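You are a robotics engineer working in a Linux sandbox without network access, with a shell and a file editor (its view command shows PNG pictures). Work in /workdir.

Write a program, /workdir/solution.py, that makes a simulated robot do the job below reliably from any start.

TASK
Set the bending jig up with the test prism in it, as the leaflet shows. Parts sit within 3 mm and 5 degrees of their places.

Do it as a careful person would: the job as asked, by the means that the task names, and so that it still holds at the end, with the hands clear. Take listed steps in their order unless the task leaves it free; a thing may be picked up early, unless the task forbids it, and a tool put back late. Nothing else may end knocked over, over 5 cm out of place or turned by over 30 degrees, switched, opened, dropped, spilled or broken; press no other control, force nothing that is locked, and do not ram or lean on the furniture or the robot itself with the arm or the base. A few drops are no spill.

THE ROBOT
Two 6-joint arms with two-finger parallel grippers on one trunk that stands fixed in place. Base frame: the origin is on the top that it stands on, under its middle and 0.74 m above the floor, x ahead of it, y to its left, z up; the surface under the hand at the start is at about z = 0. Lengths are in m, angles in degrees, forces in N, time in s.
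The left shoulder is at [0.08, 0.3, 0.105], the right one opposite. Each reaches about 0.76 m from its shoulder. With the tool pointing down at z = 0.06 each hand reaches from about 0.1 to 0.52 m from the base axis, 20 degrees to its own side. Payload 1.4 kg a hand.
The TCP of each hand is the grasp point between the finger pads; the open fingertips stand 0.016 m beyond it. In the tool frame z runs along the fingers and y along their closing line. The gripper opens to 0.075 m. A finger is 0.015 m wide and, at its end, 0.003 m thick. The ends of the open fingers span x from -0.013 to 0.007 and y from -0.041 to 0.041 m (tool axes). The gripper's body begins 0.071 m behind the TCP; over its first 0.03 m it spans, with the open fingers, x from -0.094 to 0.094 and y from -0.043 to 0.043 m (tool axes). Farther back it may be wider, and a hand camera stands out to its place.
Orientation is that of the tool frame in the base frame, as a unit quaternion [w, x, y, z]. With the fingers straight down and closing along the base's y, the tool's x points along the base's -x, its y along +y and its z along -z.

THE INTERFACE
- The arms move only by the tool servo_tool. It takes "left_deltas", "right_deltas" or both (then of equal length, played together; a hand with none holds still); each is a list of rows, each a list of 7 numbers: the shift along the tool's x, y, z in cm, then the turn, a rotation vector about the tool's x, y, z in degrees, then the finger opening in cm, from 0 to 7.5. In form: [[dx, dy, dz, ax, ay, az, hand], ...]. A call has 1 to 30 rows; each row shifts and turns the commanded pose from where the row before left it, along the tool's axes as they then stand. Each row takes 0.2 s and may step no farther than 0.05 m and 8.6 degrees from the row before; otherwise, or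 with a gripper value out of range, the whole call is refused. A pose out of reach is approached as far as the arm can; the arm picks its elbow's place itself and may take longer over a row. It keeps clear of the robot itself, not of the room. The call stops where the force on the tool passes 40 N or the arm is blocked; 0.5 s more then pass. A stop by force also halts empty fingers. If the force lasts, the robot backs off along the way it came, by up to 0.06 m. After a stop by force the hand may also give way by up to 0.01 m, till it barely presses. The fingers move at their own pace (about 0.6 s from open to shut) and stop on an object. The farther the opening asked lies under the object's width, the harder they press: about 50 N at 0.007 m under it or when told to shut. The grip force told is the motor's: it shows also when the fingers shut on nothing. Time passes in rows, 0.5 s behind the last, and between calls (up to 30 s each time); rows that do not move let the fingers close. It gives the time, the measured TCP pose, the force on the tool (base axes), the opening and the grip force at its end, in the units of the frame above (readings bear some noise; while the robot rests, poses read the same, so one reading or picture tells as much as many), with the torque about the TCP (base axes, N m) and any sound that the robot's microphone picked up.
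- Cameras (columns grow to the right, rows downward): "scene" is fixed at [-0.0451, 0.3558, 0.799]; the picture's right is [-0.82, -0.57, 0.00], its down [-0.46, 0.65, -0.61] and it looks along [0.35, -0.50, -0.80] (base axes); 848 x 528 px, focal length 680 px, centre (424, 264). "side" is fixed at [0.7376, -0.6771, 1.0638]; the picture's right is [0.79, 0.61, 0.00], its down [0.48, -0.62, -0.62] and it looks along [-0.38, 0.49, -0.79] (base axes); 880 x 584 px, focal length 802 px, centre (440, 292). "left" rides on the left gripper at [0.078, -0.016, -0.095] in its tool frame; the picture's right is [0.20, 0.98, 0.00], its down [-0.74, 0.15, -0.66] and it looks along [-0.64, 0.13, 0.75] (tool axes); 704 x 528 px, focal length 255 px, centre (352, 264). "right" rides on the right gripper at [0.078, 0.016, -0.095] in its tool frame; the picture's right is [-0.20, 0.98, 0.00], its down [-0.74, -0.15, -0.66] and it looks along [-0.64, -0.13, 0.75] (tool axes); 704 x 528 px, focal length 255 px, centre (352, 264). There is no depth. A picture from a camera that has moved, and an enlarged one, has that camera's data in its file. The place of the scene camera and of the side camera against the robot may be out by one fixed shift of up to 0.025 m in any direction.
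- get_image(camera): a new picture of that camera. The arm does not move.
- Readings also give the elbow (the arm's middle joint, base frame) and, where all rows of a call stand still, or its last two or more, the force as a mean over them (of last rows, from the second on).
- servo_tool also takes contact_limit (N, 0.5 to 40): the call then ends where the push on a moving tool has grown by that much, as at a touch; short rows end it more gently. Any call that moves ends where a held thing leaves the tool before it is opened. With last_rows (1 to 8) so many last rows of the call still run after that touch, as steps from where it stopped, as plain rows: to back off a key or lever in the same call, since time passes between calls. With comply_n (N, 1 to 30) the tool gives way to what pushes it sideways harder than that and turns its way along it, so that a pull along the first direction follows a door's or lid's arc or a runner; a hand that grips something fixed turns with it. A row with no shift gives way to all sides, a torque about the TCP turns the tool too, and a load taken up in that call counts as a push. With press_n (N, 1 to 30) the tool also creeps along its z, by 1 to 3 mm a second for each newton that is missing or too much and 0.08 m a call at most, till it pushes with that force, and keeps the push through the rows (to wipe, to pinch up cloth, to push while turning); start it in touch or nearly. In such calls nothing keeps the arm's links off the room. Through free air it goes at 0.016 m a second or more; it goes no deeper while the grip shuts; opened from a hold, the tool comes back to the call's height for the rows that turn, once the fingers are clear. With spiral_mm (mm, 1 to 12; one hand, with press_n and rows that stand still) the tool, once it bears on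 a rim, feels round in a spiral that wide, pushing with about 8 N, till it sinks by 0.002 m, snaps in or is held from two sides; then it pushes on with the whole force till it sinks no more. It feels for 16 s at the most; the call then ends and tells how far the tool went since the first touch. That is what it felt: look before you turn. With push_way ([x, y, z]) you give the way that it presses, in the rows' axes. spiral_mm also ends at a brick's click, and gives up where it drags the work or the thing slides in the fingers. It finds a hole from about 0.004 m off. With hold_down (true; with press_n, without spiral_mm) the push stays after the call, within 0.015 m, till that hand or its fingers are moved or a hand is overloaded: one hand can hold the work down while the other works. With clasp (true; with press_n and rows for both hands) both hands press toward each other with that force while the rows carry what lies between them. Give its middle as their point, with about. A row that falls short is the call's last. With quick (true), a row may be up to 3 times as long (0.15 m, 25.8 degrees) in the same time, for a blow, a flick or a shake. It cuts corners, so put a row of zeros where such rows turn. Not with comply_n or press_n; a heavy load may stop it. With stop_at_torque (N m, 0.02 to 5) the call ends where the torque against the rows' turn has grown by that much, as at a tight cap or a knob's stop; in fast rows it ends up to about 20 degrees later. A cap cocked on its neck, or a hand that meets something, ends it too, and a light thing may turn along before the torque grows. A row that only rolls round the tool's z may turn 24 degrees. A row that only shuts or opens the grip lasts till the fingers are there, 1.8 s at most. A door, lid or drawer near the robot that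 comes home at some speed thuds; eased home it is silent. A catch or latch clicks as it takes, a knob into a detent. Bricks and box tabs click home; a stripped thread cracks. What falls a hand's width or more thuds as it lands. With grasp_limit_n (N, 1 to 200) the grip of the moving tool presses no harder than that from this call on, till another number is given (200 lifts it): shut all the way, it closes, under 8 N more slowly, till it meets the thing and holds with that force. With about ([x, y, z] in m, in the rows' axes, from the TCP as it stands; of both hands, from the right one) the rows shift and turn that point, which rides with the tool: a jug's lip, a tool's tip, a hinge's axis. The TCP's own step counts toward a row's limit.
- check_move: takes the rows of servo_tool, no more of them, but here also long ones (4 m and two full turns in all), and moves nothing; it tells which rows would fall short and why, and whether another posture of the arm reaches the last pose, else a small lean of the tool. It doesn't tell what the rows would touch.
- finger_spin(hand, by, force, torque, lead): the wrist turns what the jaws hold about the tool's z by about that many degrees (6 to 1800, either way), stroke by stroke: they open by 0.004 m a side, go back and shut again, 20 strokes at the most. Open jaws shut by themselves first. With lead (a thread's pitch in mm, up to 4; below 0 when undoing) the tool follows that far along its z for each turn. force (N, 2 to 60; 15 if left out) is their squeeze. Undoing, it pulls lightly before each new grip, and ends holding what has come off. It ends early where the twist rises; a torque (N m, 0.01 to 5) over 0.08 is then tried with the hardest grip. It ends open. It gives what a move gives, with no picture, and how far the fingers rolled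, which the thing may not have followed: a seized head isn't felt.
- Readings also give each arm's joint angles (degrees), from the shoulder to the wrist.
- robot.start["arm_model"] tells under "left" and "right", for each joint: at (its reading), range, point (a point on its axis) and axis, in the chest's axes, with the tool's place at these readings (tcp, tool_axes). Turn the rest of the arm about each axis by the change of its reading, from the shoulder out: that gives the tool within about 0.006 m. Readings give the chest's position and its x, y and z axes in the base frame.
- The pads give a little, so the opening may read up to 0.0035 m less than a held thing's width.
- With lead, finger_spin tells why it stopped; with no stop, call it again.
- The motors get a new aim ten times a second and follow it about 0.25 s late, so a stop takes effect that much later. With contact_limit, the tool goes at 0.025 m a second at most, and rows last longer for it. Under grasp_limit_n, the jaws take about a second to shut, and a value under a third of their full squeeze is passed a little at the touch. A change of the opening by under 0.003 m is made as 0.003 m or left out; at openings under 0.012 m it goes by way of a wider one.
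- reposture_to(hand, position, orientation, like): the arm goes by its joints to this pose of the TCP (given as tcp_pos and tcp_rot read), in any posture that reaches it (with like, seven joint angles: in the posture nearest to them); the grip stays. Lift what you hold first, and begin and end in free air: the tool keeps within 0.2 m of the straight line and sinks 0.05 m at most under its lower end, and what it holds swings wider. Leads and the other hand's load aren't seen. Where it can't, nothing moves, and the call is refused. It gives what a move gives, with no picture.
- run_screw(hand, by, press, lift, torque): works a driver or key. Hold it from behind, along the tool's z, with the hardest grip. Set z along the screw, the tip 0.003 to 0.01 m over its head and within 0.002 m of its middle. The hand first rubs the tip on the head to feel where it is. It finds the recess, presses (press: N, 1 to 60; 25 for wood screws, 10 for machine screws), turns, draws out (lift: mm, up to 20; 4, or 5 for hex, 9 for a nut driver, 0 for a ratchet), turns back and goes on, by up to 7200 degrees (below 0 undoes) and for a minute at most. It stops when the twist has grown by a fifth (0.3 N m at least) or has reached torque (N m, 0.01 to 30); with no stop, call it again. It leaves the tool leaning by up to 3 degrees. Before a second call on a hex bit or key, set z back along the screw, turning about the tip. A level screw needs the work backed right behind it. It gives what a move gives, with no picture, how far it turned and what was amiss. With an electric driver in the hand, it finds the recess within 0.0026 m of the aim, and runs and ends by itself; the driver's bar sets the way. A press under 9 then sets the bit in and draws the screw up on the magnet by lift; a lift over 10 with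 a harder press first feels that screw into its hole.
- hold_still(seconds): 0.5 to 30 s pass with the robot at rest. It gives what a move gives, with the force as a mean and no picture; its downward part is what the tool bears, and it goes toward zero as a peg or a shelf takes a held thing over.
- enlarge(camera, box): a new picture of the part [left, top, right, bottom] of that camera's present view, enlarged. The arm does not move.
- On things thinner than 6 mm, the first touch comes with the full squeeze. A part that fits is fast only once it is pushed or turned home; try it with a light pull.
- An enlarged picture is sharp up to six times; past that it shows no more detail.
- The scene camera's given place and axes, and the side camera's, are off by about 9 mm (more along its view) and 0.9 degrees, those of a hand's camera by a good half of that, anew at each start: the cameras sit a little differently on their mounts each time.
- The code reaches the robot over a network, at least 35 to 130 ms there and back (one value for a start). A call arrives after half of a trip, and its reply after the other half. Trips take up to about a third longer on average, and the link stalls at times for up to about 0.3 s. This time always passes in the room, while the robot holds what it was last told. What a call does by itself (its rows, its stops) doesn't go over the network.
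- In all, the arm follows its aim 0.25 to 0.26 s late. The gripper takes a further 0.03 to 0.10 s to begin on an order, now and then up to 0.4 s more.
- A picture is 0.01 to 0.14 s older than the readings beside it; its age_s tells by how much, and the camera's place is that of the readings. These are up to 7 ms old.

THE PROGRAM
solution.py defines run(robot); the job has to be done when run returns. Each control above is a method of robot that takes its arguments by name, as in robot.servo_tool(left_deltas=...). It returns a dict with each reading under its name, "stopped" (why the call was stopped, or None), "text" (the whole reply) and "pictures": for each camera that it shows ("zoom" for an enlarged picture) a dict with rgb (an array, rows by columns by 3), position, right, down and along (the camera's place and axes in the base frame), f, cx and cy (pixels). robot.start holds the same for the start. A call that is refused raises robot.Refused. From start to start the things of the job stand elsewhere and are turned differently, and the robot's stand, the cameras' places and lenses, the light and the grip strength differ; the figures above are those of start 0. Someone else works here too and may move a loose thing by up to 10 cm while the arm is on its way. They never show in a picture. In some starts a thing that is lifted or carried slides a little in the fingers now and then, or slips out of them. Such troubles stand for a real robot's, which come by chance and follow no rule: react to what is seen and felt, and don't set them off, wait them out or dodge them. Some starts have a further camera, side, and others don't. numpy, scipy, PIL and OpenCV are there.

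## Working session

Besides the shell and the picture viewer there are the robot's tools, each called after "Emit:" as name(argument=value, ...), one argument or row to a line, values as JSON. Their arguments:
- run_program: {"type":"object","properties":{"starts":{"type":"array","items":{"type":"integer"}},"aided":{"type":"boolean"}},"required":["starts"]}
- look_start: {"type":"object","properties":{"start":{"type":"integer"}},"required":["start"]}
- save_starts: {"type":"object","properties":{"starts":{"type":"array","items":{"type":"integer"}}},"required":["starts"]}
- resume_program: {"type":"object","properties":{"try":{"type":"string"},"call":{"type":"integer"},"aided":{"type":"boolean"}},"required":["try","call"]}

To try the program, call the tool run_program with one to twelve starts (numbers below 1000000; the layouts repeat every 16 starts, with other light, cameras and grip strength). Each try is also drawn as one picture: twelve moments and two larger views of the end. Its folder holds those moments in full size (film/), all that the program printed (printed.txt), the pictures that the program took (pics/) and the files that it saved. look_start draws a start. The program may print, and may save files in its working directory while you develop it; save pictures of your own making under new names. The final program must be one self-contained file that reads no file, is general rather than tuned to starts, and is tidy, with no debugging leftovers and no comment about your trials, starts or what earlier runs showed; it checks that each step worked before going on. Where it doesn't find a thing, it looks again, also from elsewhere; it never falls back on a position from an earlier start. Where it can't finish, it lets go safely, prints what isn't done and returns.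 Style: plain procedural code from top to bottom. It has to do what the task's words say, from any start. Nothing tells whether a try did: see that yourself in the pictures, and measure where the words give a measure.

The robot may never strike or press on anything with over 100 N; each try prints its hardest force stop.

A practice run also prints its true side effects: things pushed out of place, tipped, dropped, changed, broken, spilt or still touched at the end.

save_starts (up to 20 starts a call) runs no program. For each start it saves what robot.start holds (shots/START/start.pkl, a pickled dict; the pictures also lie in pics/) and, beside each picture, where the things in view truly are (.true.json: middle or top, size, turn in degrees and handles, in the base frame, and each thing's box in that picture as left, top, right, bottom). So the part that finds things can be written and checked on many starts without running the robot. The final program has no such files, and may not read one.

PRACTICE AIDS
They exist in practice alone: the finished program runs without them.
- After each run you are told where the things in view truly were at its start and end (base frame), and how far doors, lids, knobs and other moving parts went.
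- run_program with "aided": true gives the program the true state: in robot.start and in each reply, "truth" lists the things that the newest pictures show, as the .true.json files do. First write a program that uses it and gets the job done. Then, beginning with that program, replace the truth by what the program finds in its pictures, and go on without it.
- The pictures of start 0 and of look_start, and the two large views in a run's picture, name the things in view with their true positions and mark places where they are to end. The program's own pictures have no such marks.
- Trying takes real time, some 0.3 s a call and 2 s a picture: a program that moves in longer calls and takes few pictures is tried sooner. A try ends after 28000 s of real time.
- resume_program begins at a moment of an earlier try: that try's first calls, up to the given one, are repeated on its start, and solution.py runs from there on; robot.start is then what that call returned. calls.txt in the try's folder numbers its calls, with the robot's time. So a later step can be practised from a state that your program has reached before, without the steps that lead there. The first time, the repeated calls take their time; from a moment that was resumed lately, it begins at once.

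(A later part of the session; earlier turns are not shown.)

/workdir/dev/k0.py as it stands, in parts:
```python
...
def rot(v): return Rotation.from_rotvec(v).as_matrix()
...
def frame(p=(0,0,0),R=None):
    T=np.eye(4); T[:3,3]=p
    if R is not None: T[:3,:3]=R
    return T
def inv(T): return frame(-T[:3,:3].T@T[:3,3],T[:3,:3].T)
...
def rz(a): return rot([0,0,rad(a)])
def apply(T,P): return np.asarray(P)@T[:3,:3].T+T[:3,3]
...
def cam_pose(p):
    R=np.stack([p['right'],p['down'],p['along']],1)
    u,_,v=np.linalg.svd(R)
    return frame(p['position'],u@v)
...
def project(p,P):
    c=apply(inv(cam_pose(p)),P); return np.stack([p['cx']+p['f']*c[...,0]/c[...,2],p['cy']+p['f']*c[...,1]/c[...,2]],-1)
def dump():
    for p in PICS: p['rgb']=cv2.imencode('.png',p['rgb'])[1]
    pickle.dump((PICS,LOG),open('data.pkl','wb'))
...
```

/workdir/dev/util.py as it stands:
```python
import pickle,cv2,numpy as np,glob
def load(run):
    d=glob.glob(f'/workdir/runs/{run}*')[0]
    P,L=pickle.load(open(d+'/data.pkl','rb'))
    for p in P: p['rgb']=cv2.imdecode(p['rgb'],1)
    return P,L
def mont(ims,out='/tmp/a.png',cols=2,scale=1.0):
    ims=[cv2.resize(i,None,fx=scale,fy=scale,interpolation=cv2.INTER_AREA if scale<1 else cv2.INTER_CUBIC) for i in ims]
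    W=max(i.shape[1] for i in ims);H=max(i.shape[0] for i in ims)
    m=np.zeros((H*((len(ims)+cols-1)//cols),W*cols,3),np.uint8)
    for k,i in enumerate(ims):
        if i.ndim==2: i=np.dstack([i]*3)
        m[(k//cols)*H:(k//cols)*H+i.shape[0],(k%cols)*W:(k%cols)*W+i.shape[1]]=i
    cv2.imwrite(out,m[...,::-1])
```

View /tmp/a.png

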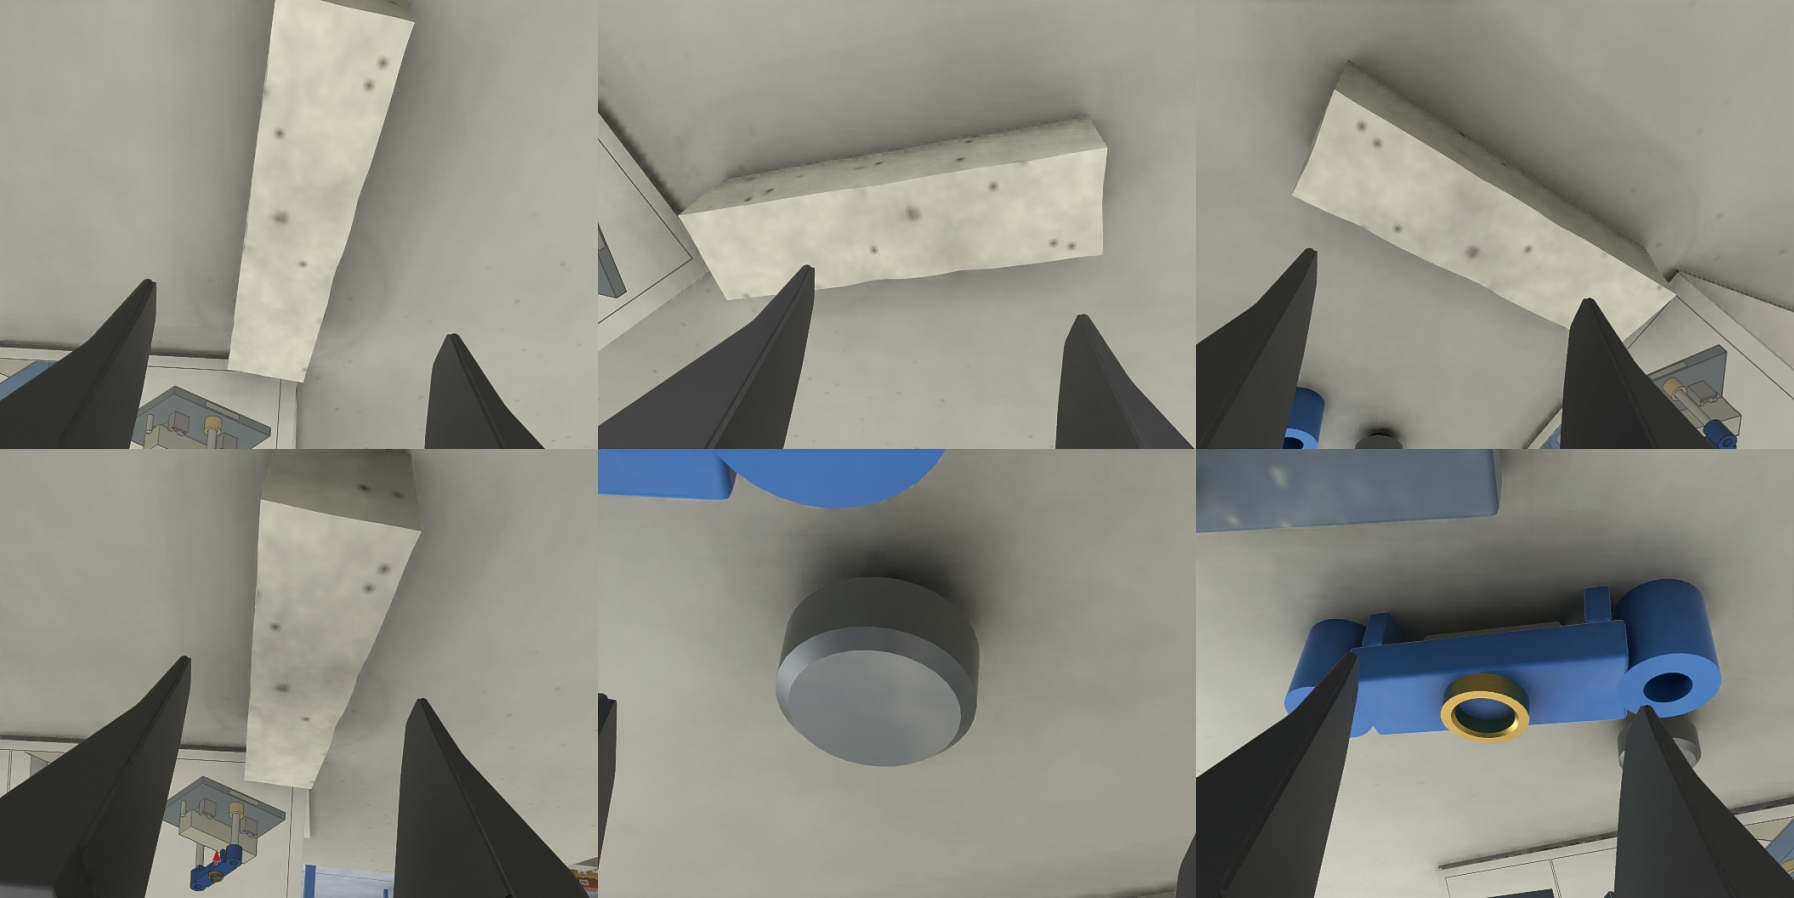

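View /tmp/b.png

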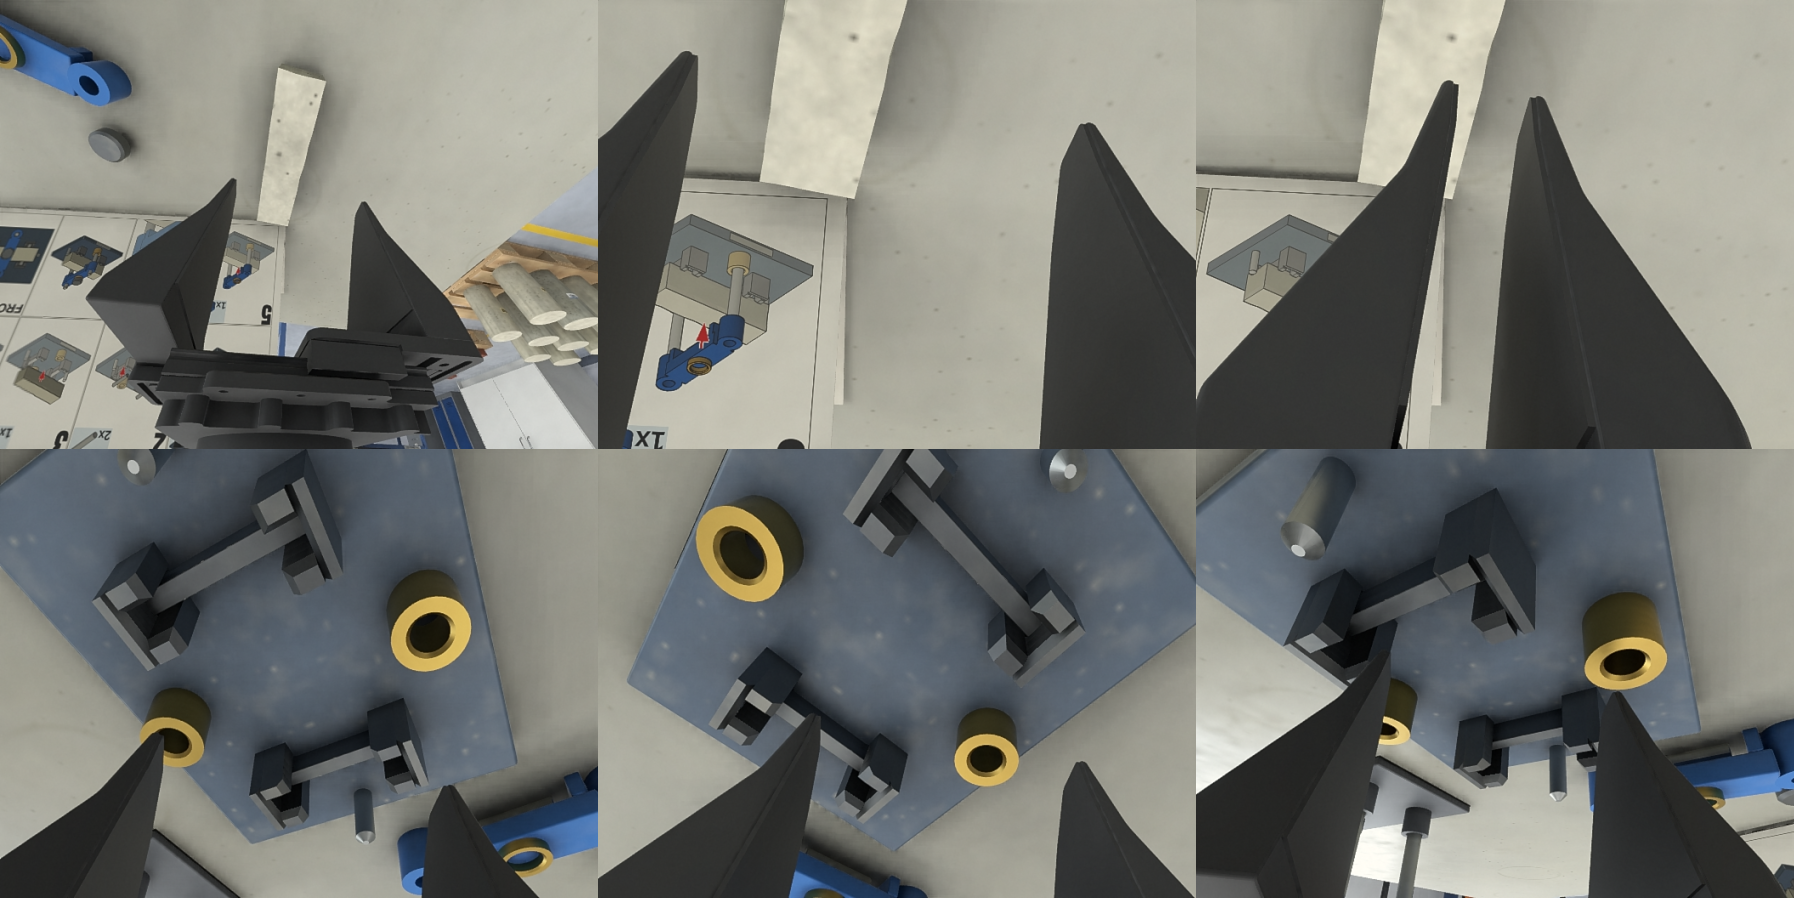

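```bash
cd /workdir; cat > /tmp/t.py <<'EOF'
exec(open('dev/k0.py').read()); exec(open('dev/util.py').read())
P,L=load('004_start13')
def rect(p,T,z,ext,res=0.00025):
    xs=np.arange(-ext[0],ext[0],res); ys=np.arange(ext[1],-ext[1],-res)
    X,Y=np.meshgrid(xs,ys); u=project(p,apply(T,np.stack([X,Y,X*0+z],-1))).astype(np.float32)-0.5
    im=cv2.remap(p['rgb'],u[...,0],u[...,1],cv2.INTER_LINEAR)
    for x in np.arange(-0.1,0.101,0.02):
        k=int(round((x+ext[0])/res)); 
        if 0<=k<im.shape[1]: im[::4,k]=(255,0,0)
        k=int(round((ext[1]-x)/res))
        if 0<=k<im.shape[0]: im[k,::4]=(255,0,0)
    return im
T=frame([0.215,0.036,0],rz(-19))
mont([P[16]['rgb'],P[21]['rgb'],P[17]['rgb'],P[22]['rgb'],P[20]['rgb'],P[25]['rgb']],cols=2)
EOF
python3 /tmp/t.py
```

```text
(no output)
```

View /tmp/a.png

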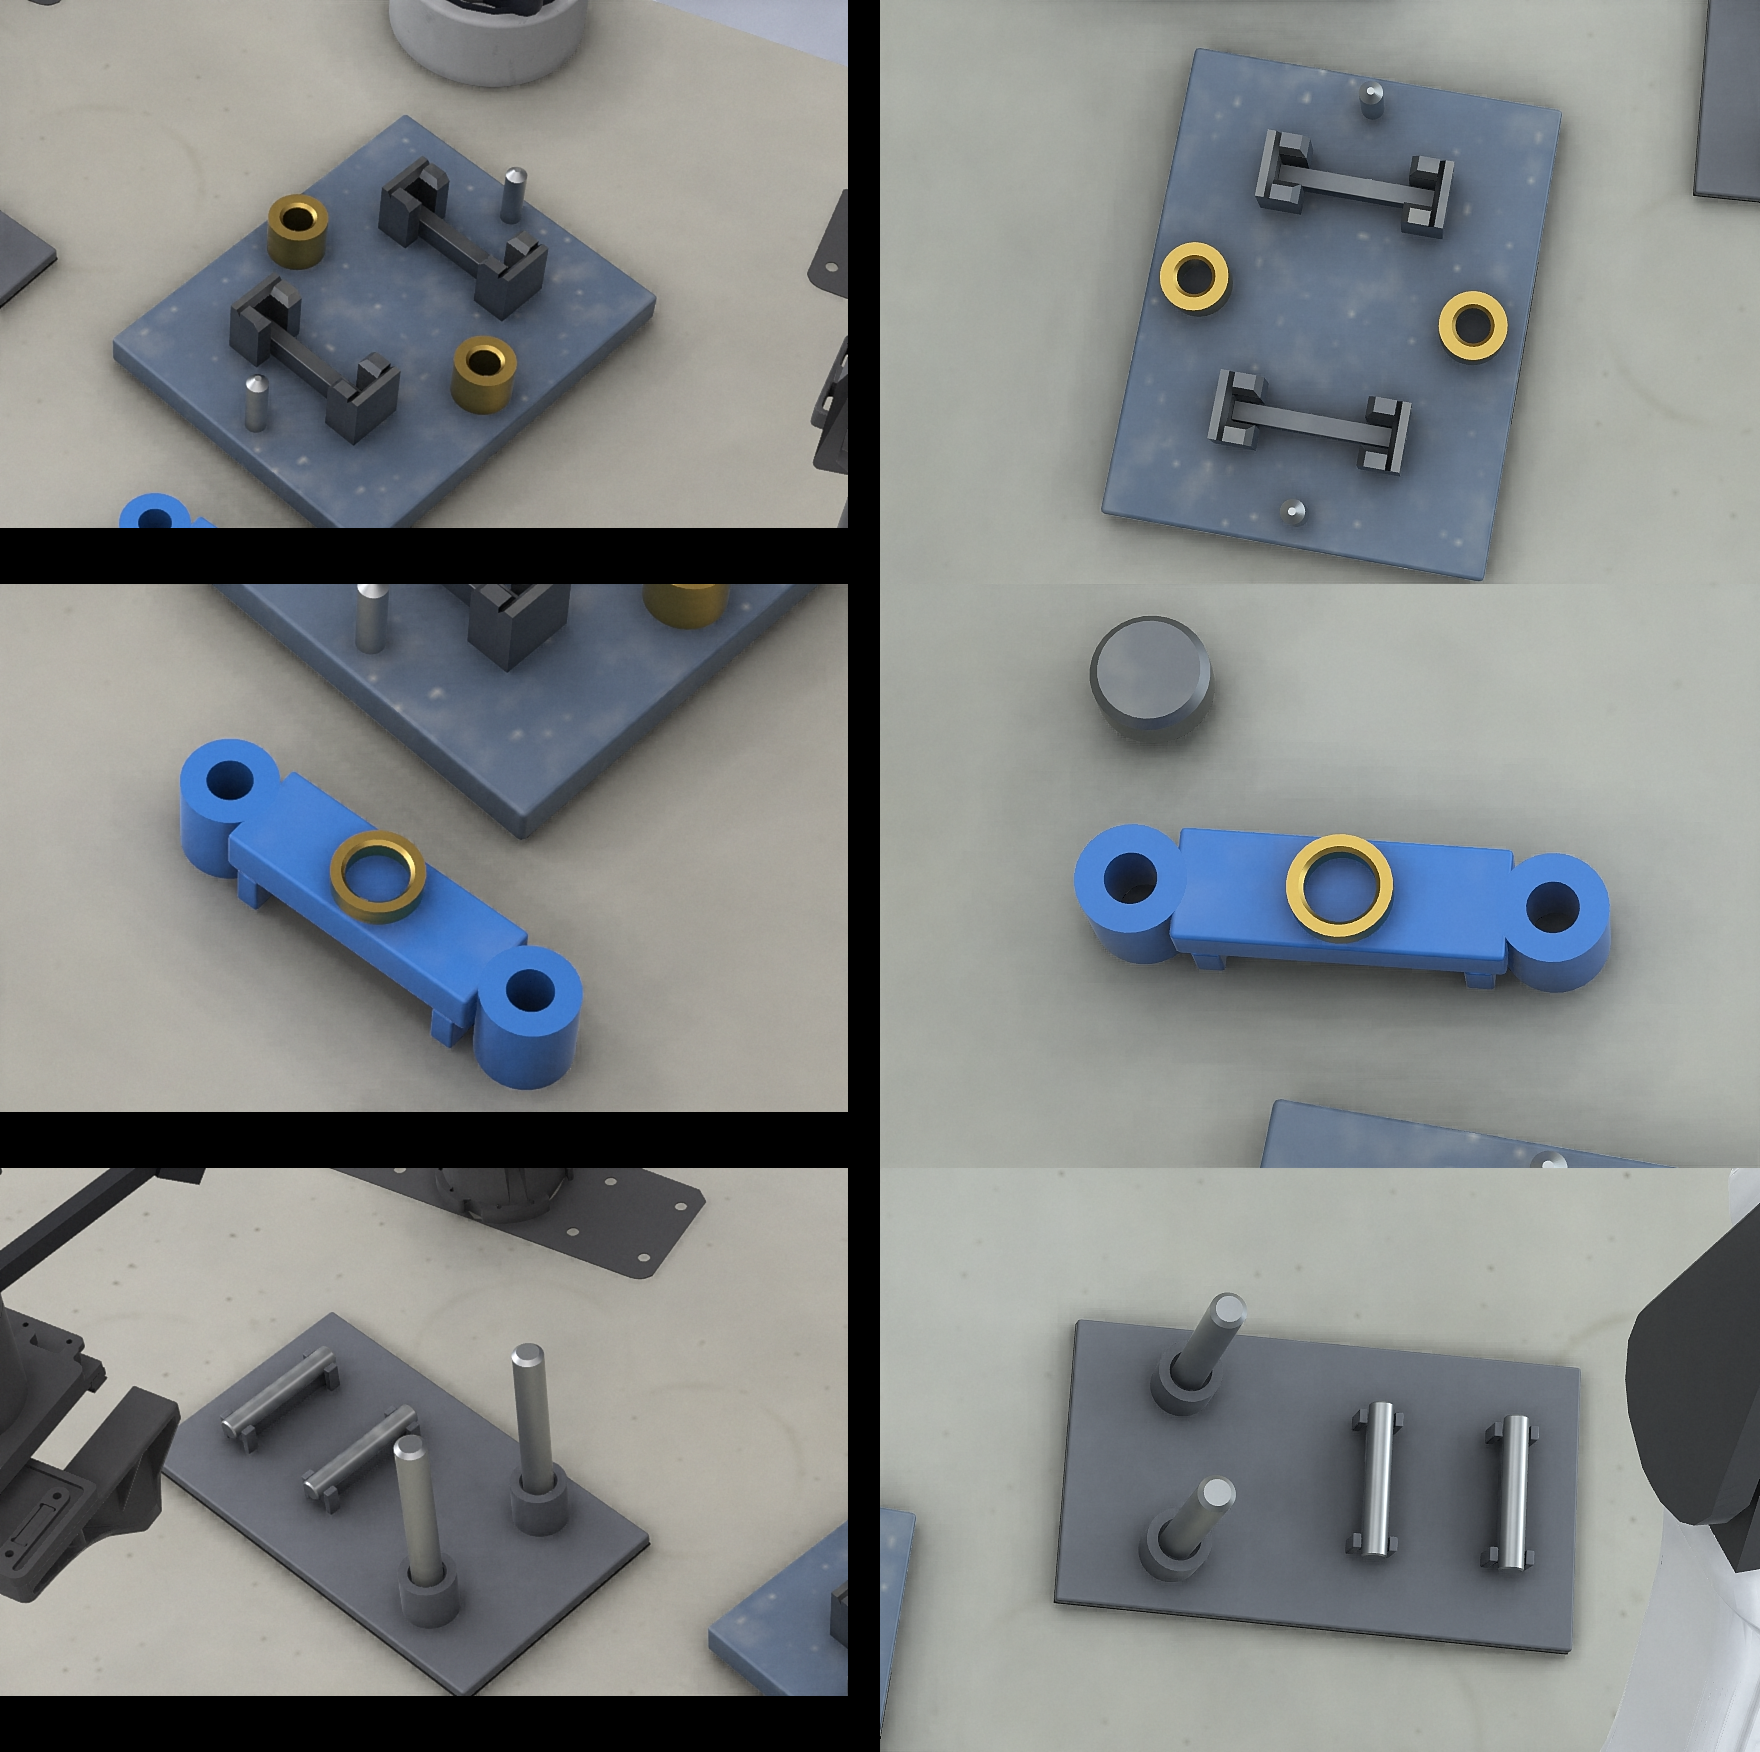

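```bash
cd /workdir; cat > dev/v0.py <<'EOF'
from scipy.spatial import ConvexHull
MM=0.001
def solid(points):
    points=np.asarray(points,float)
    planes=np.unique(ConvexHull(points).equations.round(6),axis=0)
    c=(points.min(0)+points.max(0))/2
    return {'planes':planes,'mid':c,'size':np.linalg.norm(points-c,axis=1).max(),'points':points}
def new_model(): return {'lines':[],'rings':[],'sides':[],'solids':[]}
def add_loft(m,*loops,skip=()):
    loops=[np.array(l,float)*MM for l in loops]
    for k,l in enumerate(loops):
        if k not in skip: m['lines']+=[(a,b) for a,b in zip(l,np.roll(l,1,0))]
    for l,u in zip(loops,loops[1:]): m['lines']+=list(zip(l,u))
    m['solids'].append(solid(np.vstack(loops)))
def rect(x0,x1,y0,y1,z): return [(x0,y0,z),(x1,y0,z),(x1,y1,z),(x0,y1,z)]
def add_box(m,x0,x1,y0,y1,z0,z1,skip=()): add_loft(m,rect(x0,x1,y0,y1,z0),rect(x0,x1,y0,y1,z1),skip=skip)
def add_turned(m,x,y,profile,marks=(),skip=()):
    pr=np.array(profile,float)*MM; c=np.array([x,y,0])*MM
    m['rings']+=[(c+[0,0,z],r) for k,(r,z) in enumerate(pr) if k not in skip]+[(c+[0,0,z*MM],r*MM) for r,z in marks]
    m['sides']+=[(c,a,b) for a,b in zip(pr,pr[1:])]
    t=np.arange(16)*np.pi/8
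    m['solids'].append(solid(np.vstack([c+np.stack([r*np.cos(t),r*np.sin(t),z+0*t],1) for r,z in pr])))
def finish(m,step=2*MM):
    P,D=[],[]
    for a,b in m['lines']:
        L=np.linalg.norm(b-a); n=int(L/step+0.4321)
        if n: P.append(a+np.outer((np.arange(n)+.5)/n,b-a)); D.append(np.tile((b-a)/L,(n,1)))
    for c,r in m['rings']:
        n=int(2*np.pi*r/step*1.5+0.4321); t=np.arange(n)*2*np.pi/n
        P.append(c+r*np.stack([np.cos(t),np.sin(t),0*t],1)); D.append(np.stack([-np.sin(t),np.cos(t),0*t],1))
    m['P'],m['D'],m['step']=np.vstack(P),np.vstack(D),step
    return m
def outline(m,eye):
    P,D=[m['P']],[m['D']]
    for c,(r0,z0),(r1,z1) in m['sides']:
        e=eye-c; n=int((z1-z0)/m['step']+0.4321)
        k=(r0+(r1-r0)/(z1-z0)*(e[2]-z0))/max(np.hypot(e[0],e[1]),1e-9)
        if n==0 or abs(k)>=1: continue
        for s in(1,-1):
            t=np.arctan2(e[1],e[0])+s*np.arccos(k); u=np.array([np.cos(t),np.sin(t),0])
            a,b=c+r0*u+[0,0,z0],c+r1*u+[0,0,z1]
            P.append(a+np.outer((np.arange(n)+.5)/n,b-a)); D.append(np.tile((b-a)/np.linalg.norm(b-a),(n,1)))
    return np.vstack(P),np.vstack(D)
def hidden(m,eye,P,grow=-0.15*MM):
    out=np.zeros(len(P),bool); ray=P-eye; rr=(ray*ray).sum(1)
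    for s in m['solids']:
        t=np.clip(ray@(s['mid']-eye)/rr,0,1)
        i=np.flatnonzero(~out&(np.linalg.norm(eye+ray*t[:,None]-s['mid'],axis=1)<s['size']+max(grow,0)))
        if len(i)==0: continue
        n,d=s['planes'][:,:3],s['planes'][:,3]-grow
        a=n@eye+d; b=P[i]@n.T+d; cut=a/np.where(np.abs(a-b)<1e-12,1e-12,a-b)
        enter=np.where(a>0,np.where(b>0,2,cut),0).max(1); leave=np.where((a<=0)&(b>0),cut,1).min(1)
        out[i]=enter<leave
    return out
def pixel(p,c): return np.stack([p['cx']+p['f']*c[...,0]/c[...,2],p['cy']+p['f']*c[...,1]/c[...,2]],-1)
def tone(p,blur):
    key=('tone',blur)
    if key not in p: p[key]=cv2.GaussianBlur(np.log(p['rgb'].astype(np.float32)+25),(0,0),blur)
    return p[key]
def seen(p,m,T,others=()):
    """T: model in camera frame; others: (model, pose in camera frame)"""
    eye=inv(T)[:3,3]; P,D=outline(m,eye); c=apply(T,P); H,W=p['rgb'].shape[:2]
    u=pixel(p,c); ok=(c[:,2]>0.02)&(u[:,0]>3)&(u[:,0]<W-3)&(u[:,1]>3)&(u[:,1]<H-3)
    i=np.flatnonzero(ok); i=i[~hidden(m,eye,P[i])]
    for om,oT in others:
        B=inv(oT); i=i[~hidden(om,B[:3,3],apply(B,c[i]),0.7*MM)]
    t=(pixel(p,apply(T,P[i]+D[i]*1e-4))-u[i])/1e-4; L=np.linalg.norm(t,axis=1)
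    keep=L>0.2*p['f']/c[i,2]; i=i[keep]; t=t[keep]/L[keep,None]
    return i,P[i],u[i],np.stack([-t[:,1],t[:,0]],1)
def edges_near(p,u,n,reach,keep=4):
    blur=0.8 if reach<=8 else 1.3 if reach<=20 else 2.2
    im=tone(p,blur); d=blur*0.7; s=np.arange(-int(reach/d)-2,int(reach/d)+3)*d
    t=np.stack([n[:,1],-n[:,0]],1); prof=0
    for k in(-2,0,2):
        q=(u[:,None]+t[:,None]*k*blur+n[:,None]*s[None,:,None]-0.5).astype(np.float32)
        prof=prof+cv2.remap(im,q[...,0],q[...,1],cv2.INTER_LINEAR,borderMode=cv2.BORDER_REPLICATE)/3
    g=np.linalg.norm(prof[:,2:]-prof[:,:-2],axis=2); s=s[1:-1]
    a,b,c=g[:,:-2],g[:,1:-1],g[:,2:]
    peak=np.where((b>a)&(b>=c),b,0); at=s[1:-1]+d*0.5*(a-c)/np.minimum(a-2*b+c,-1e-6)
    j=np.argsort(-peak,1)[:,:keep]; peak=np.take_along_axis(peak,j,1)
    return np.where(peak>0,np.take_along_axis(at,j,1),0),peak**2/(peak**2+0.08**2)
def match(r,w,sigma):
    k=w*np.exp(-0.5*(r/sigma)**2); tot=k.sum(1)
    return (k*r).sum(1)/(tot+1e-9),tot/(tot+0.25)*k.max(1)**0.5,k.max(1)
def fit(p,m,T,others=(),spread=(4,2,1,0.5,0.3),prior=(0.02,0.15),centre=None):
    """spread in mm"""
    mid=m['P'].mean(0) if centre is None else centre
    T0=T.copy(); x=np.zeros(6); H=np.eye(6)
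    L=np.diag(np.repeat([1/prior[0]**2,1/prior[1]**2],3))
    score=0; i=[]
    for mm in spread:
        i,P,u,n=seen(p,m,T,others)
        if len(i)<10: return T,0,0,H
        scale=p['f']/np.median(apply(T,P)[:,2]); sigma=max(mm*MM*scale,0.7)
        off,w=edges_near(p,u,n,2.5*sigma+1)
        for it in range(5):
            c=apply(T,P); r=off-((pixel(p,c)-u)*n).sum(1)[:,None]
            e,wt,best=match(r,w,sigma*(1 if it<3 else 0.7))
            g=np.stack([n[:,0],n[:,1],-(n[:,0]*c[:,0]+n[:,1]*c[:,1])/c[:,2]],1)*(p['f']/c[:,2:])
            g=g@T[:3,:3]; J=np.hstack([g,np.cross(P-mid,g)])
            H=(J*wt[:,None]).T@J/sigma**2/8
            dx=np.linalg.solve(H+L,(J*wt[:,None]).T@e/sigma**2/8-L@x); x+=dx
            T=T@frame(mid+dx[:3],rot(dx[3:]))@frame(-mid)
        score=match(r,w,max(0.5*MM*scale,1.0))[2].mean()
    return T,score,len(i),H
def draw(p,m,T,others=(),im=None,col=(255,0,0)):
    im=p['rgb'].copy() if im is None else im
    for a in seen(p,m,T,others)[2]: cv2.circle(im,(int((a[0]-.5)*16),int((a[1]-.5)*16)),10,col,-1,cv2.LINE_AA,4)
    return im
EOF
cat > /tmp/t.py <<'EOF'
exec(open('dev/k0.py').read()); exec(open('dev/util.py').read())
np.set_printoptions(precision=1,suppress=True,linewidth=150)
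P,L=load('004_start13')
def tri(ps,us):
    A=np.zeros((3,3));b=np.zeros(3)
    for p,u in zip(ps,us):
        C=cam_pose(p); d=C[:3,:3]@[(u[0]-p['cx'])/p['f'],(u[1]-p['cy'])/p['f'],1]; d/=np.linalg.norm(d)
        M=np.eye(3)-np.outer(d,d); A+=M;b+=M@C[:3,3]
    return np.linalg.solve(A,b)
def show(a,b,T,pts,ref):
    X={k:apply(inv(T),tri([P[a],P[b]],v))*1000 for k,v in pts.items()}
    o=X[ref[0]]-ref[1]
    for k in X: print(k,X[k]-o)
show(16,21,frame([0.215,0.036,0],rz(-19)),{'pin+':[(257,378),(491,91)],'pin-':[(516,171),(412,511)],'b+':[(485,359),(314,276)],'b-':[(298,215),(593,325)],'c+-':[(114,342),(681,111)],'c--':[(405,116),(604,578)],'c-+':[(656,296),(222,511)],'w1':[(354,415),(388,130)],'w2':[(400,373),(376,196)],'w3':[(230,308),(574,162)]},('pin+',[87,0,52]))
show(17,22,frame([0.386,0.051,0],rz(167)),{'h+':[(530,406),(250,294)],'h-':[(230,196),(673,323)],'ring':[(378,287),(459,301)],'c1':[(527,349),(291,351)],'c2':[(465,418),(302,245)],'c3':[(292,189),(624,374)],'c4':[(230,255),(632,267)]},('ring',[0,0,39]))
show(20,25,frame([0.27,-0.24,0],rz(-105)),{'c1':[(332,145),(691,481)],'c2':[(649,366),(175,430)],'c3':[(468,524),(198,153)],'top1':[(528,184),(337,325)],'top2':[(410,276),(348,140)],'cup1':[(538,325),(293,371)],'cup2':[(428,411),(304,203)]},('c1',[105,-60,8]))
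EOF
python3 /tmp/t.py
```

```text
pin+ [87.  0. 52.]
pin- [-88.7   0.4  49.5]
b+ [-0.6 59.3 41.1]
b- [ -1.2 -58.8  39. ]
c+- [100.  -80.4  13.4]
c-- [-101.8  -80.8   11.6]
c-+ [-101.    81.    17.1]
w1 [65.3 40.1 43. ]
w2 [35.9 39.9 46.2]
w3 [ 64.2 -39.4  45.2]
h+ [ -0.2 -58.8  33.1]
h- [ 0.2 59.1 30.9]
ring [ 0.  0. 39.]
c1 [ 15.3 -46.   32.3]
c2 [-15.6 -45.9  32.2]
c3 [15.4 46.5 29.4]
c4 [-15.7  46.2  29.3]
c1 [105. -60.   8.]
c2 [-110.9  -60.    14.1]
c3 [-111.4   59.6   15.5]
top1 [-65.1 -35.8 125.5]
top2 [-65.8  35.9 127.4]
cup1 [-66.1 -33.9  31.1]
cup2 [-66.9  36.7  35.7]
```

```bash
cd /workdir; cat > dev/calmodels.py <<'EOF'
def base_model(d):
    m=new_model(); h=d['h']
    add_box(m,-d['px'],d['px'],-d['py'],d['py'],0,h)
    for s in(1,-1):
        add_turned(m,0,s*d['by'],[(d['br'],h),(d['br'],d['bz'])],marks=[(d['bc'],d['bz'])])
        add_turned(m,s*d['nx'],0,[(d['nr'],h),(d['nr'],d['nz0']),(d['nr1'],d['nz'])],skip=(0,))
        x=s*d['sx']
        add_box(m,x-d['barw'],x+d['barw'],-d['wy0'],d['wy0'],h,d['barz'],skip=(0,))
        for t in(1,-1):
            w=d['ww']
            add_loft(m,rect(x-w,x+w,t*d['wy0'],t*d['wy'],h),rect(x-w,x+w,t*d['wy0'],t*d['wy'],d['wz0']),rect(x-w,x+w,t*d['wy1'],t*d['wy'],d['wz']),skip=(1,))
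            for k in(1,-1):
                add_loft(m,rect(x+k*d['cx0'],x+k*w,t*d['cy0'],t*d['wy0'],h),rect(x+k*d['cx0'],x+k*w,t*d['cy0'],t*d['wy0'],d['cz0']),rect(x+k*d['cx1'],x+k*w,t*d['cy1'],t*d['wy0'],d['cz']),skip=(1,))
    return finish(m)
DB=dict(h=14,px=100,py=80,by=58,br=14,bz=39,bc=9,nx=87,nr=5,nz0=47,nr1=1.5,nz=52,sx=50,barw=4,barz=30,wy0=33,wy1=36,wy=39.5,ww=14.5,wz0=41,wz=44,cx0=5.5,cx1=8.5,cy0=21,cy1=24,cz0=41,cz=44)
def cross_model(d):
    m=new_model(); h=d['h']
    add_box(m,-d['bx'],d['bx'],-d['by'],d['by'],d['z0'],d['z1'])
    add_turned(m,0,0,[(d['rr'],d['z1']),(d['rr'],d['rz'])],marks=[(d['rc'],d['rz'])])
    for s in(1,-1):
        add_turned(m,0,s*d['hy'],[(d['hr'],d['h0']),(d['hr'],h)],marks=[(d['hi'],h)])
        add_box(m,-d['fx'],d['fx'],s*d['fy0'],s*d['fy1'],0,d['z0'],skip=(1,))
    return finish(m)
DC=dict(h=32,bx=15,by=46,z0=18,z1=32,rr=14,rz=39,rc=11.5,hy=58,hr=14.5,hi=7.4,h0=0,fx=16,fy0=34,fy1=41)
def board_model(d):
    m=new_model(); h=d['h']
    add_box(m,-d['px'],d['px'],-d['py'],d['py'],0,h)
    for s in(1,-1):
        add_turned(m,d['cx'],s*d['cy'],[(d['cr'],h),(d['cr'],d['cz'])],marks=[(d['ci'],d['cz'])])
        if d.get('parts',1): add_turned(m,d['cx'],s*d['cy'],[(d['colr'],d['cz']),(d['colr'],d['colz0']),(d['colr1'],d['colz'])],skip=(0,))
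        for x in(d['x1'],d['x2']):
            for k in(1,-1): add_box(m,x+k*d['tx0'],x+k*d['tx1'],s*d['ty0'],s*d['ty1'],h,d['tz'])
    return finish(m)
DO=dict(h=8,px=105,py=60,cx=-60,cy=35,cr=13,cz=32,ci=8.5,colr=7,colz0=116,colr1=5,colz=118,x1=20,x2=75,tx0=6,tx1=9.5,ty0=22,ty1=28,tz=23)
def pad_model(d):
    m=new_model()
    add_turned(m,0,0,[(d['r'],d['z0']),(d['r'],d['z1']),(d['r1'],22)])
    add_turned(m,0,0,[(10,0),(10,d['z0'])],skip=(1,))
    return finish(m,1.5*MM)
DP=dict(r=17,z0=7,z1=19.5,r1=14.5)
def prism_model(d):
    m=new_model(); add_box(m,-d['x'],d['x'],-d['y'],d['y'],0,d['z']); return finish(m)
DR=dict(x=80,y=20,z=40)
MODELS={'base':(base_model,DB),'cross':(cross_model,DC),'board':(board_model,DO),'pad':(pad_model,DP),'prism':(prism_model,DR)}
EOF
cat > dev/cal.py <<'EOF'
import sys,json,os
for f in('k0','util','v0','calmodels'): exec(open(f'dev/{f}.py').read())
np.set_printoptions(precision=1,suppress=True,linewidth=150)
name=sys.argv[1]; build,d=MODELS[name]; d=dict(d); fixed=sys.argv[2].split(',')
if os.path.exists(f'dev/{name}.json'): d.update(json.load(open(f'dev/{name}.json')))
V=[]
for run in('004_start13','004_start7'):
    P,L=load(run); t=[t for t in P[0]['truth'] if name in t['name']][0]
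    W=frame([*t['centre'][:2],0],rz(t['yaw'])); m=build(d)
    for p in P:
        if p['tag']!=name or(name=='board' and p['cam']=='right'): continue
        T0=inv(cam_pose(p))@W; best=None
        for dx in np.arange(-.024,.025,.008):
          for dy in np.arange(-.024,.025,.008):
            T=frame([dx,dy,0])@T0
            i,PP,u,n=seen(p,m,T)
            if len(i)<10: continue
            r=fit(p,m,T,spread=(5,2.5),prior=(0.02,0.15 if p['cam'] in('left','right') else 0.02))
            if best is None or r[1]>best[1]: best=r
        r=fit(p,m,best[0]); print(run,p['cam'],round(r[1],2),r[2],end='; ')
        V.append([p,r[0],r[1]])
pickle.dump([(v[1],v[2]) for v in V],open(f'/tmp/{name}.pkl','wb'))
sc=np.array([v[2] for v in V]); V=[v for v in V if v[2]>0.7*np.percentile(sc,75)]
keys=[k for k in d if k not in fixed]
for it,mm in enumerate((1.5,1,1,0.7,0.5,0.5,0.35,0.3,0.25,0.2,0.2)):
    m=build(d); ms=[build({**d,k:d[k]+1e-3}) for k in keys]
    A=np.eye(len(keys))*3; b=np.zeros(len(keys))
    for v in V:
        p=v[0]; T=v[1]=fit(p,m,v[1],spread=(mm,))[0]
        i,PP,u,n=seen(p,m,T); c=apply(T,PP); sg=max(mm*MM*p['f']/np.median(c[:,2]),0.7)
        off,w=edges_near(p,u,n,2.5*sg+1); e,wt,_=match(off,w,sg)
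        g=(np.stack([n[:,0],n[:,1],-(n[:,0]*c[:,0]+n[:,1]*c[:,1])/c[:,2]],1)*(p['f']/c[:,2:]))@T[:3,:3]
        eye=inv(T)[:3,3]; n0=len(outline(m,eye)[0]); cols=[]
        for mk in ms:
            Q=outline(mk,eye)[0]
            cols.append((g*(Q[i]-PP)).sum(1)/1e-3 if len(Q)==n0 else 0*e)
        J=np.hstack([np.stack(cols,1),g*MM,np.cross(PP,g)*0.01])/sg; H=(J*wt[:,None]).T@J; r=(J*wt[:,None]).T@e/sg; k=len(keys)
        K=H[:k,k:]@np.linalg.pinv(H[k:,k:]); A+=H[:k,:k]-K@H[k:,:k]; b+=r[:k]-K@r[k:]
    dx=np.linalg.solve(A,b)
    for k,x in zip(keys,dx): d[k]+=float(x)
print(); print({k:round(v,2) for k,v in d.items()})
m=build(d); print([round(float(fit(v[0],m,v[1],spread=(.5,.3))[1]),2) for v in V])
V.sort(key=lambda v:-v[0]['f']/v[1][2,3])
mont([draw(v[0],m,v[1]) for v in V[:4]],f'/tmp/cal_{name}.png')
EOF
time python3 dev/cal.py base nz,px & time python3 dev/cal.py cross hy,rz; wait
```

```text
004_start13 scene 0.55 714; 004_start13 side 0.53 693; 004_start13 left 0.57 674; 004_start13 left 0.55 611; 004_start13 left 0.51 649; 004_start13 left 0.55 681; 004_start7 scene 0.55 703; 004_start7 side 0.55 695; 004_start7 left 0.43 628; 
{'h': 32.0, 'bx': 15.5, 'by': 45.69, 'z0': 16.05, 'z1': 31.85, 'rr': 14.48, 'rz': 39, 'rc': 11.12, 'hy': 58, 'hr': 15.45, 'hi': 7.25, 'h0': 0.15, 'fx': 15.57, 'fy0': 34.21, 'fy1': 41.9}
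[0.78, 0.79, 0.81, 0.79, 0.77, 0.71, 0.77, 0.72, 0.54]
004_start13 scene 0.47 1778; 004_start13 side 0.7 1356; 004_start13 left 0.46 1490; 004_start13 left 0.5 1406; 004_start13 left 0.48 1648; 004_start13 left 0.4 1458; 004_start13 right 0.43 1597; 004_start13 right 0.35 1689; 004_start13 right 0.26 1422; 004_start13 right 0.36 1465; 004_start7 scene 0.39 1840; 004_start7 side 0.35 1736; 004_start7 left 0.45 780; 004_start7 right 0.38 1373; 004_start7 right 0.39 1426; 004_start7 right 0.49 1424; 004_start7 right 0.39 1327; 
{'h': 15.12, 'px': 100, 'py': 79.9, 'by': 58.33, 'br': 14.01, 'bz': 37.72, 'bc': 8.72, 'nx': 86.99, 'nr': 5.0, 'nz0': 46.21, 'nr1': 0.13, 'nz': 52, 'sx': 50.29, 'barw': 3.91, 'barz': 27.4, 'wy0': 33.25, 'wy1': 35.62, 'wy': 39.24, 'ww': 14.08, 'wz0': 42.32, 'wz': 45.79, 'cx0': 5.48, 'cx1': 7.97, 'cy0': 21.64, 'cy1': 24.62, 'cz0': 42.29, 'cz': 45.77}
[0.69, 0.8, 0.75, 0.74, 0.71, 0.67, 0.68, 0.61, 0.53, 0.49, 0.53, 0.71, 0.55, 0.65, 0.71, 0.66]
real	0m10.827s
user	0m10.315s
sys	0m0.362s

real	0m41.602s
user	0m46.813s
sys	0m0.363s
```

View /tmp/cal_base.png

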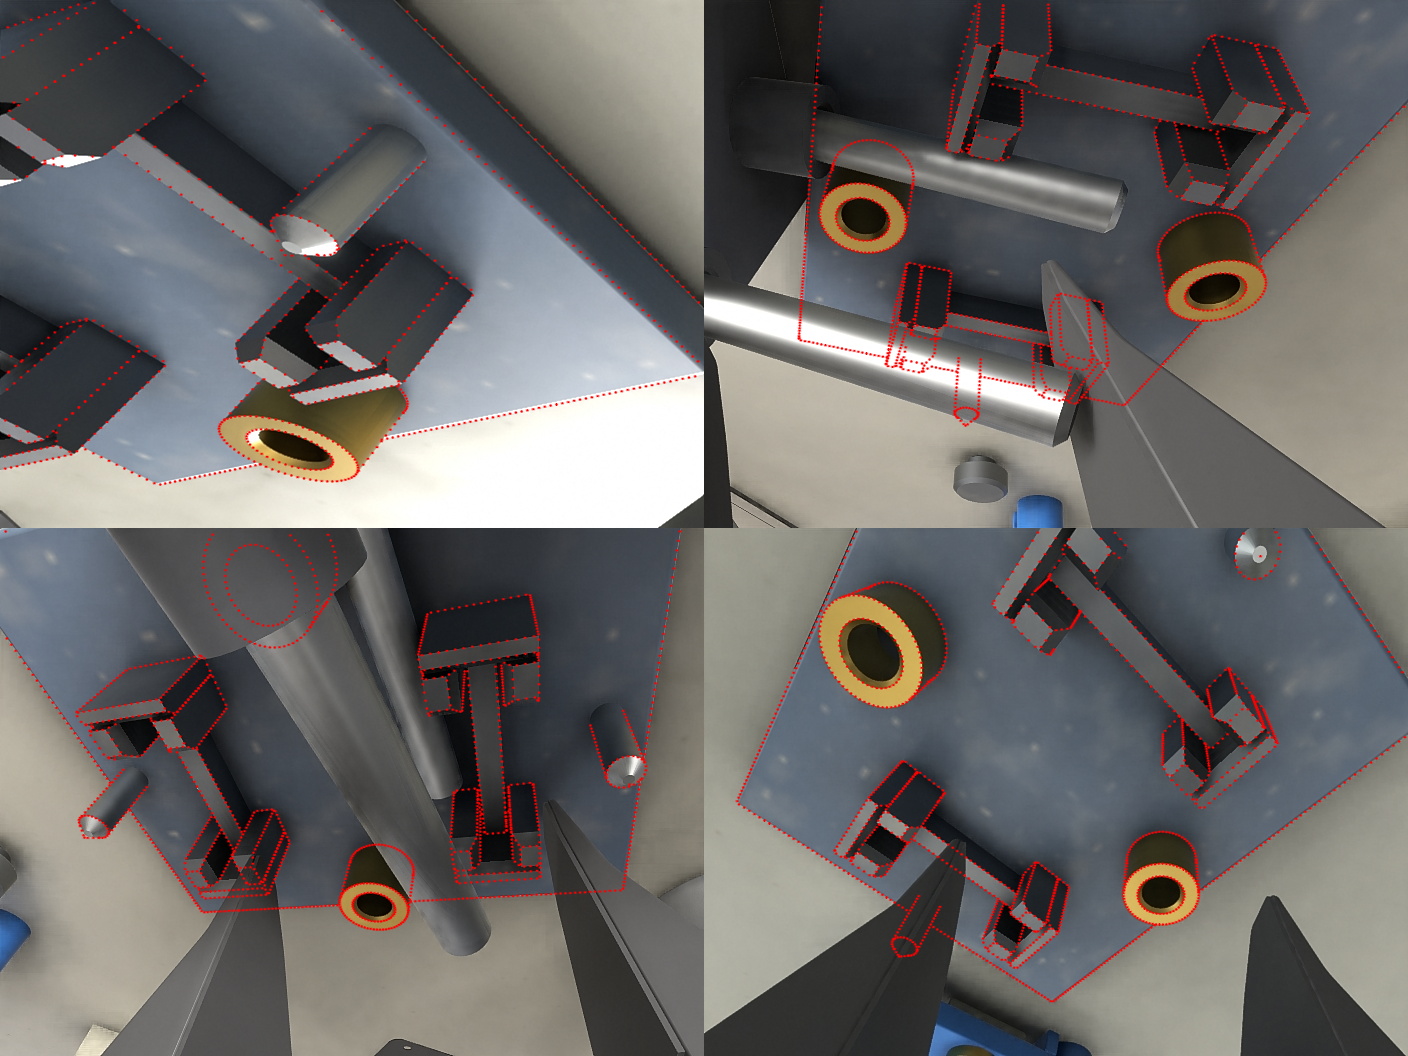

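```bash
cd /workdir; sed -i "s/add_box(m,-d\['px'\],d\['px'\],-d\['py'\],d\['py'\],0,h)/add_box(m,-d['px'],d['px'],-d['py'],d['py'],d['z0'],h)/; s/^DB=dict(/DB=dict(z0=1.5,/; s/^DO=dict(/DO=dict(z0=0.5,/" dev/calmodels.py
python3 - <<'EOF'
import json
d={'h': 15.12, 'px': 100, 'py': 79.9, 'by': 58.33, 'br': 14.01, 'bz': 37.72, 'bc': 8.72, 'nx': 86.99, 'nr': 5.0, 'nz0': 46.21, 'nr1': 0.13, 'nz': 52, 'sx': 50.29, 'barw': 3.91, 'barz': 27.4, 'wy0': 33.25, 'wy1': 35.62, 'wy': 39.24, 'ww': 14.08, 'wz0': 42.32, 'wz': 45.79, 'cx0': 5.48, 'cx1': 7.97, 'cy0': 21.64, 'cy1': 24.62, 'cz0': 42.29, 'cz': 45.77}
for k in('h','bz','nz0','barz','wz0','wz','cz0','cz'): d[k]+=1
d.update(nr1=1.5,sx=50,by=58)
json.dump(d,open('/workdir/dev/base.json','w'))
EOF
(python3 dev/cal.py base nz,sx | tail -2) & (for n in "board cy,cz" "pad r" "prism x"; do python3 dev/cal.py $n | tail -2; done); wait
python3 -c "
exec(open('dev/util.py').read())
ims=[]
for n in('cross','board','pad'):
    i=cv2.imread(f'/tmp/cal_{n}.png')[...,::-1]; H,W=i.shape[:2]; ims+=[i[:H//2,:W//2],i[H//2:,:W//2]]
mont(ims,cols=2,scale=0.9)"
```

```text
{'z0': 0.14, 'h': 7.47, 'px': 104.27, 'py': 59.66, 'cx': -59.41, 'cy': 35, 'cr': 12.9, 'cz': 32, 'ci': 8.56, 'colr': 6.95, 'colz0': 116.19, 'colr1': 4.99, 'colz': 118.35, 'x1': 20.5, 'x2': 75.52, 'tx0': 5.94, 'tx1': 8.83, 'ty0': 23.13, 'ty1': 28.83, 'tz': 21.8}
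[0.72, 0.71, 0.77, 0.76]
{'r': 17, 'z0': 8.46, 'z1': 19.45, 'r1': 14.52}
[0.65, 0.68, 0.79, 0.73, 0.64, 0.73]
{'x': 80, 'y': 19.67, 'z': 39.3}
[0.64, 0.66, 0.85, 0.68, 0.6, 0.77, 0.69, 0.7, 0.72, 0.74, 0.72, 0.68]
{'z0': 2.52, 'h': 17.51, 'px': 99.44, 'py': 79.45, 'by': 57.99, 'br': 13.93, 'bz': 39.99, 'bc': 8.67, 'nx': 86.49, 'nr': 4.98, 'nz0': 48.43, 'nr1': 1.49, 'nz': 52, 'sx': 50, 'barw': 3.88, 'barz': 29.73, 'wy0': 33.07, 'wy1': 35.42, 'wy': 39.01, 'ww': 14.0, 'wz0': 44.57, 'wz': 48.01, 'cx0': 5.45, 'cx1': 7.92, 'cy0': 21.51, 'cy1': 24.47, 'cz0': 44.53, 'cz': 47.99}
[0.69, 0.81, 0.76, 0.74, 0.7, 0.67, 0.68, 0.61, 0.53, 0.49, 0.53, 0.71, 0.56, 0.65, 0.71, 0.66]
```

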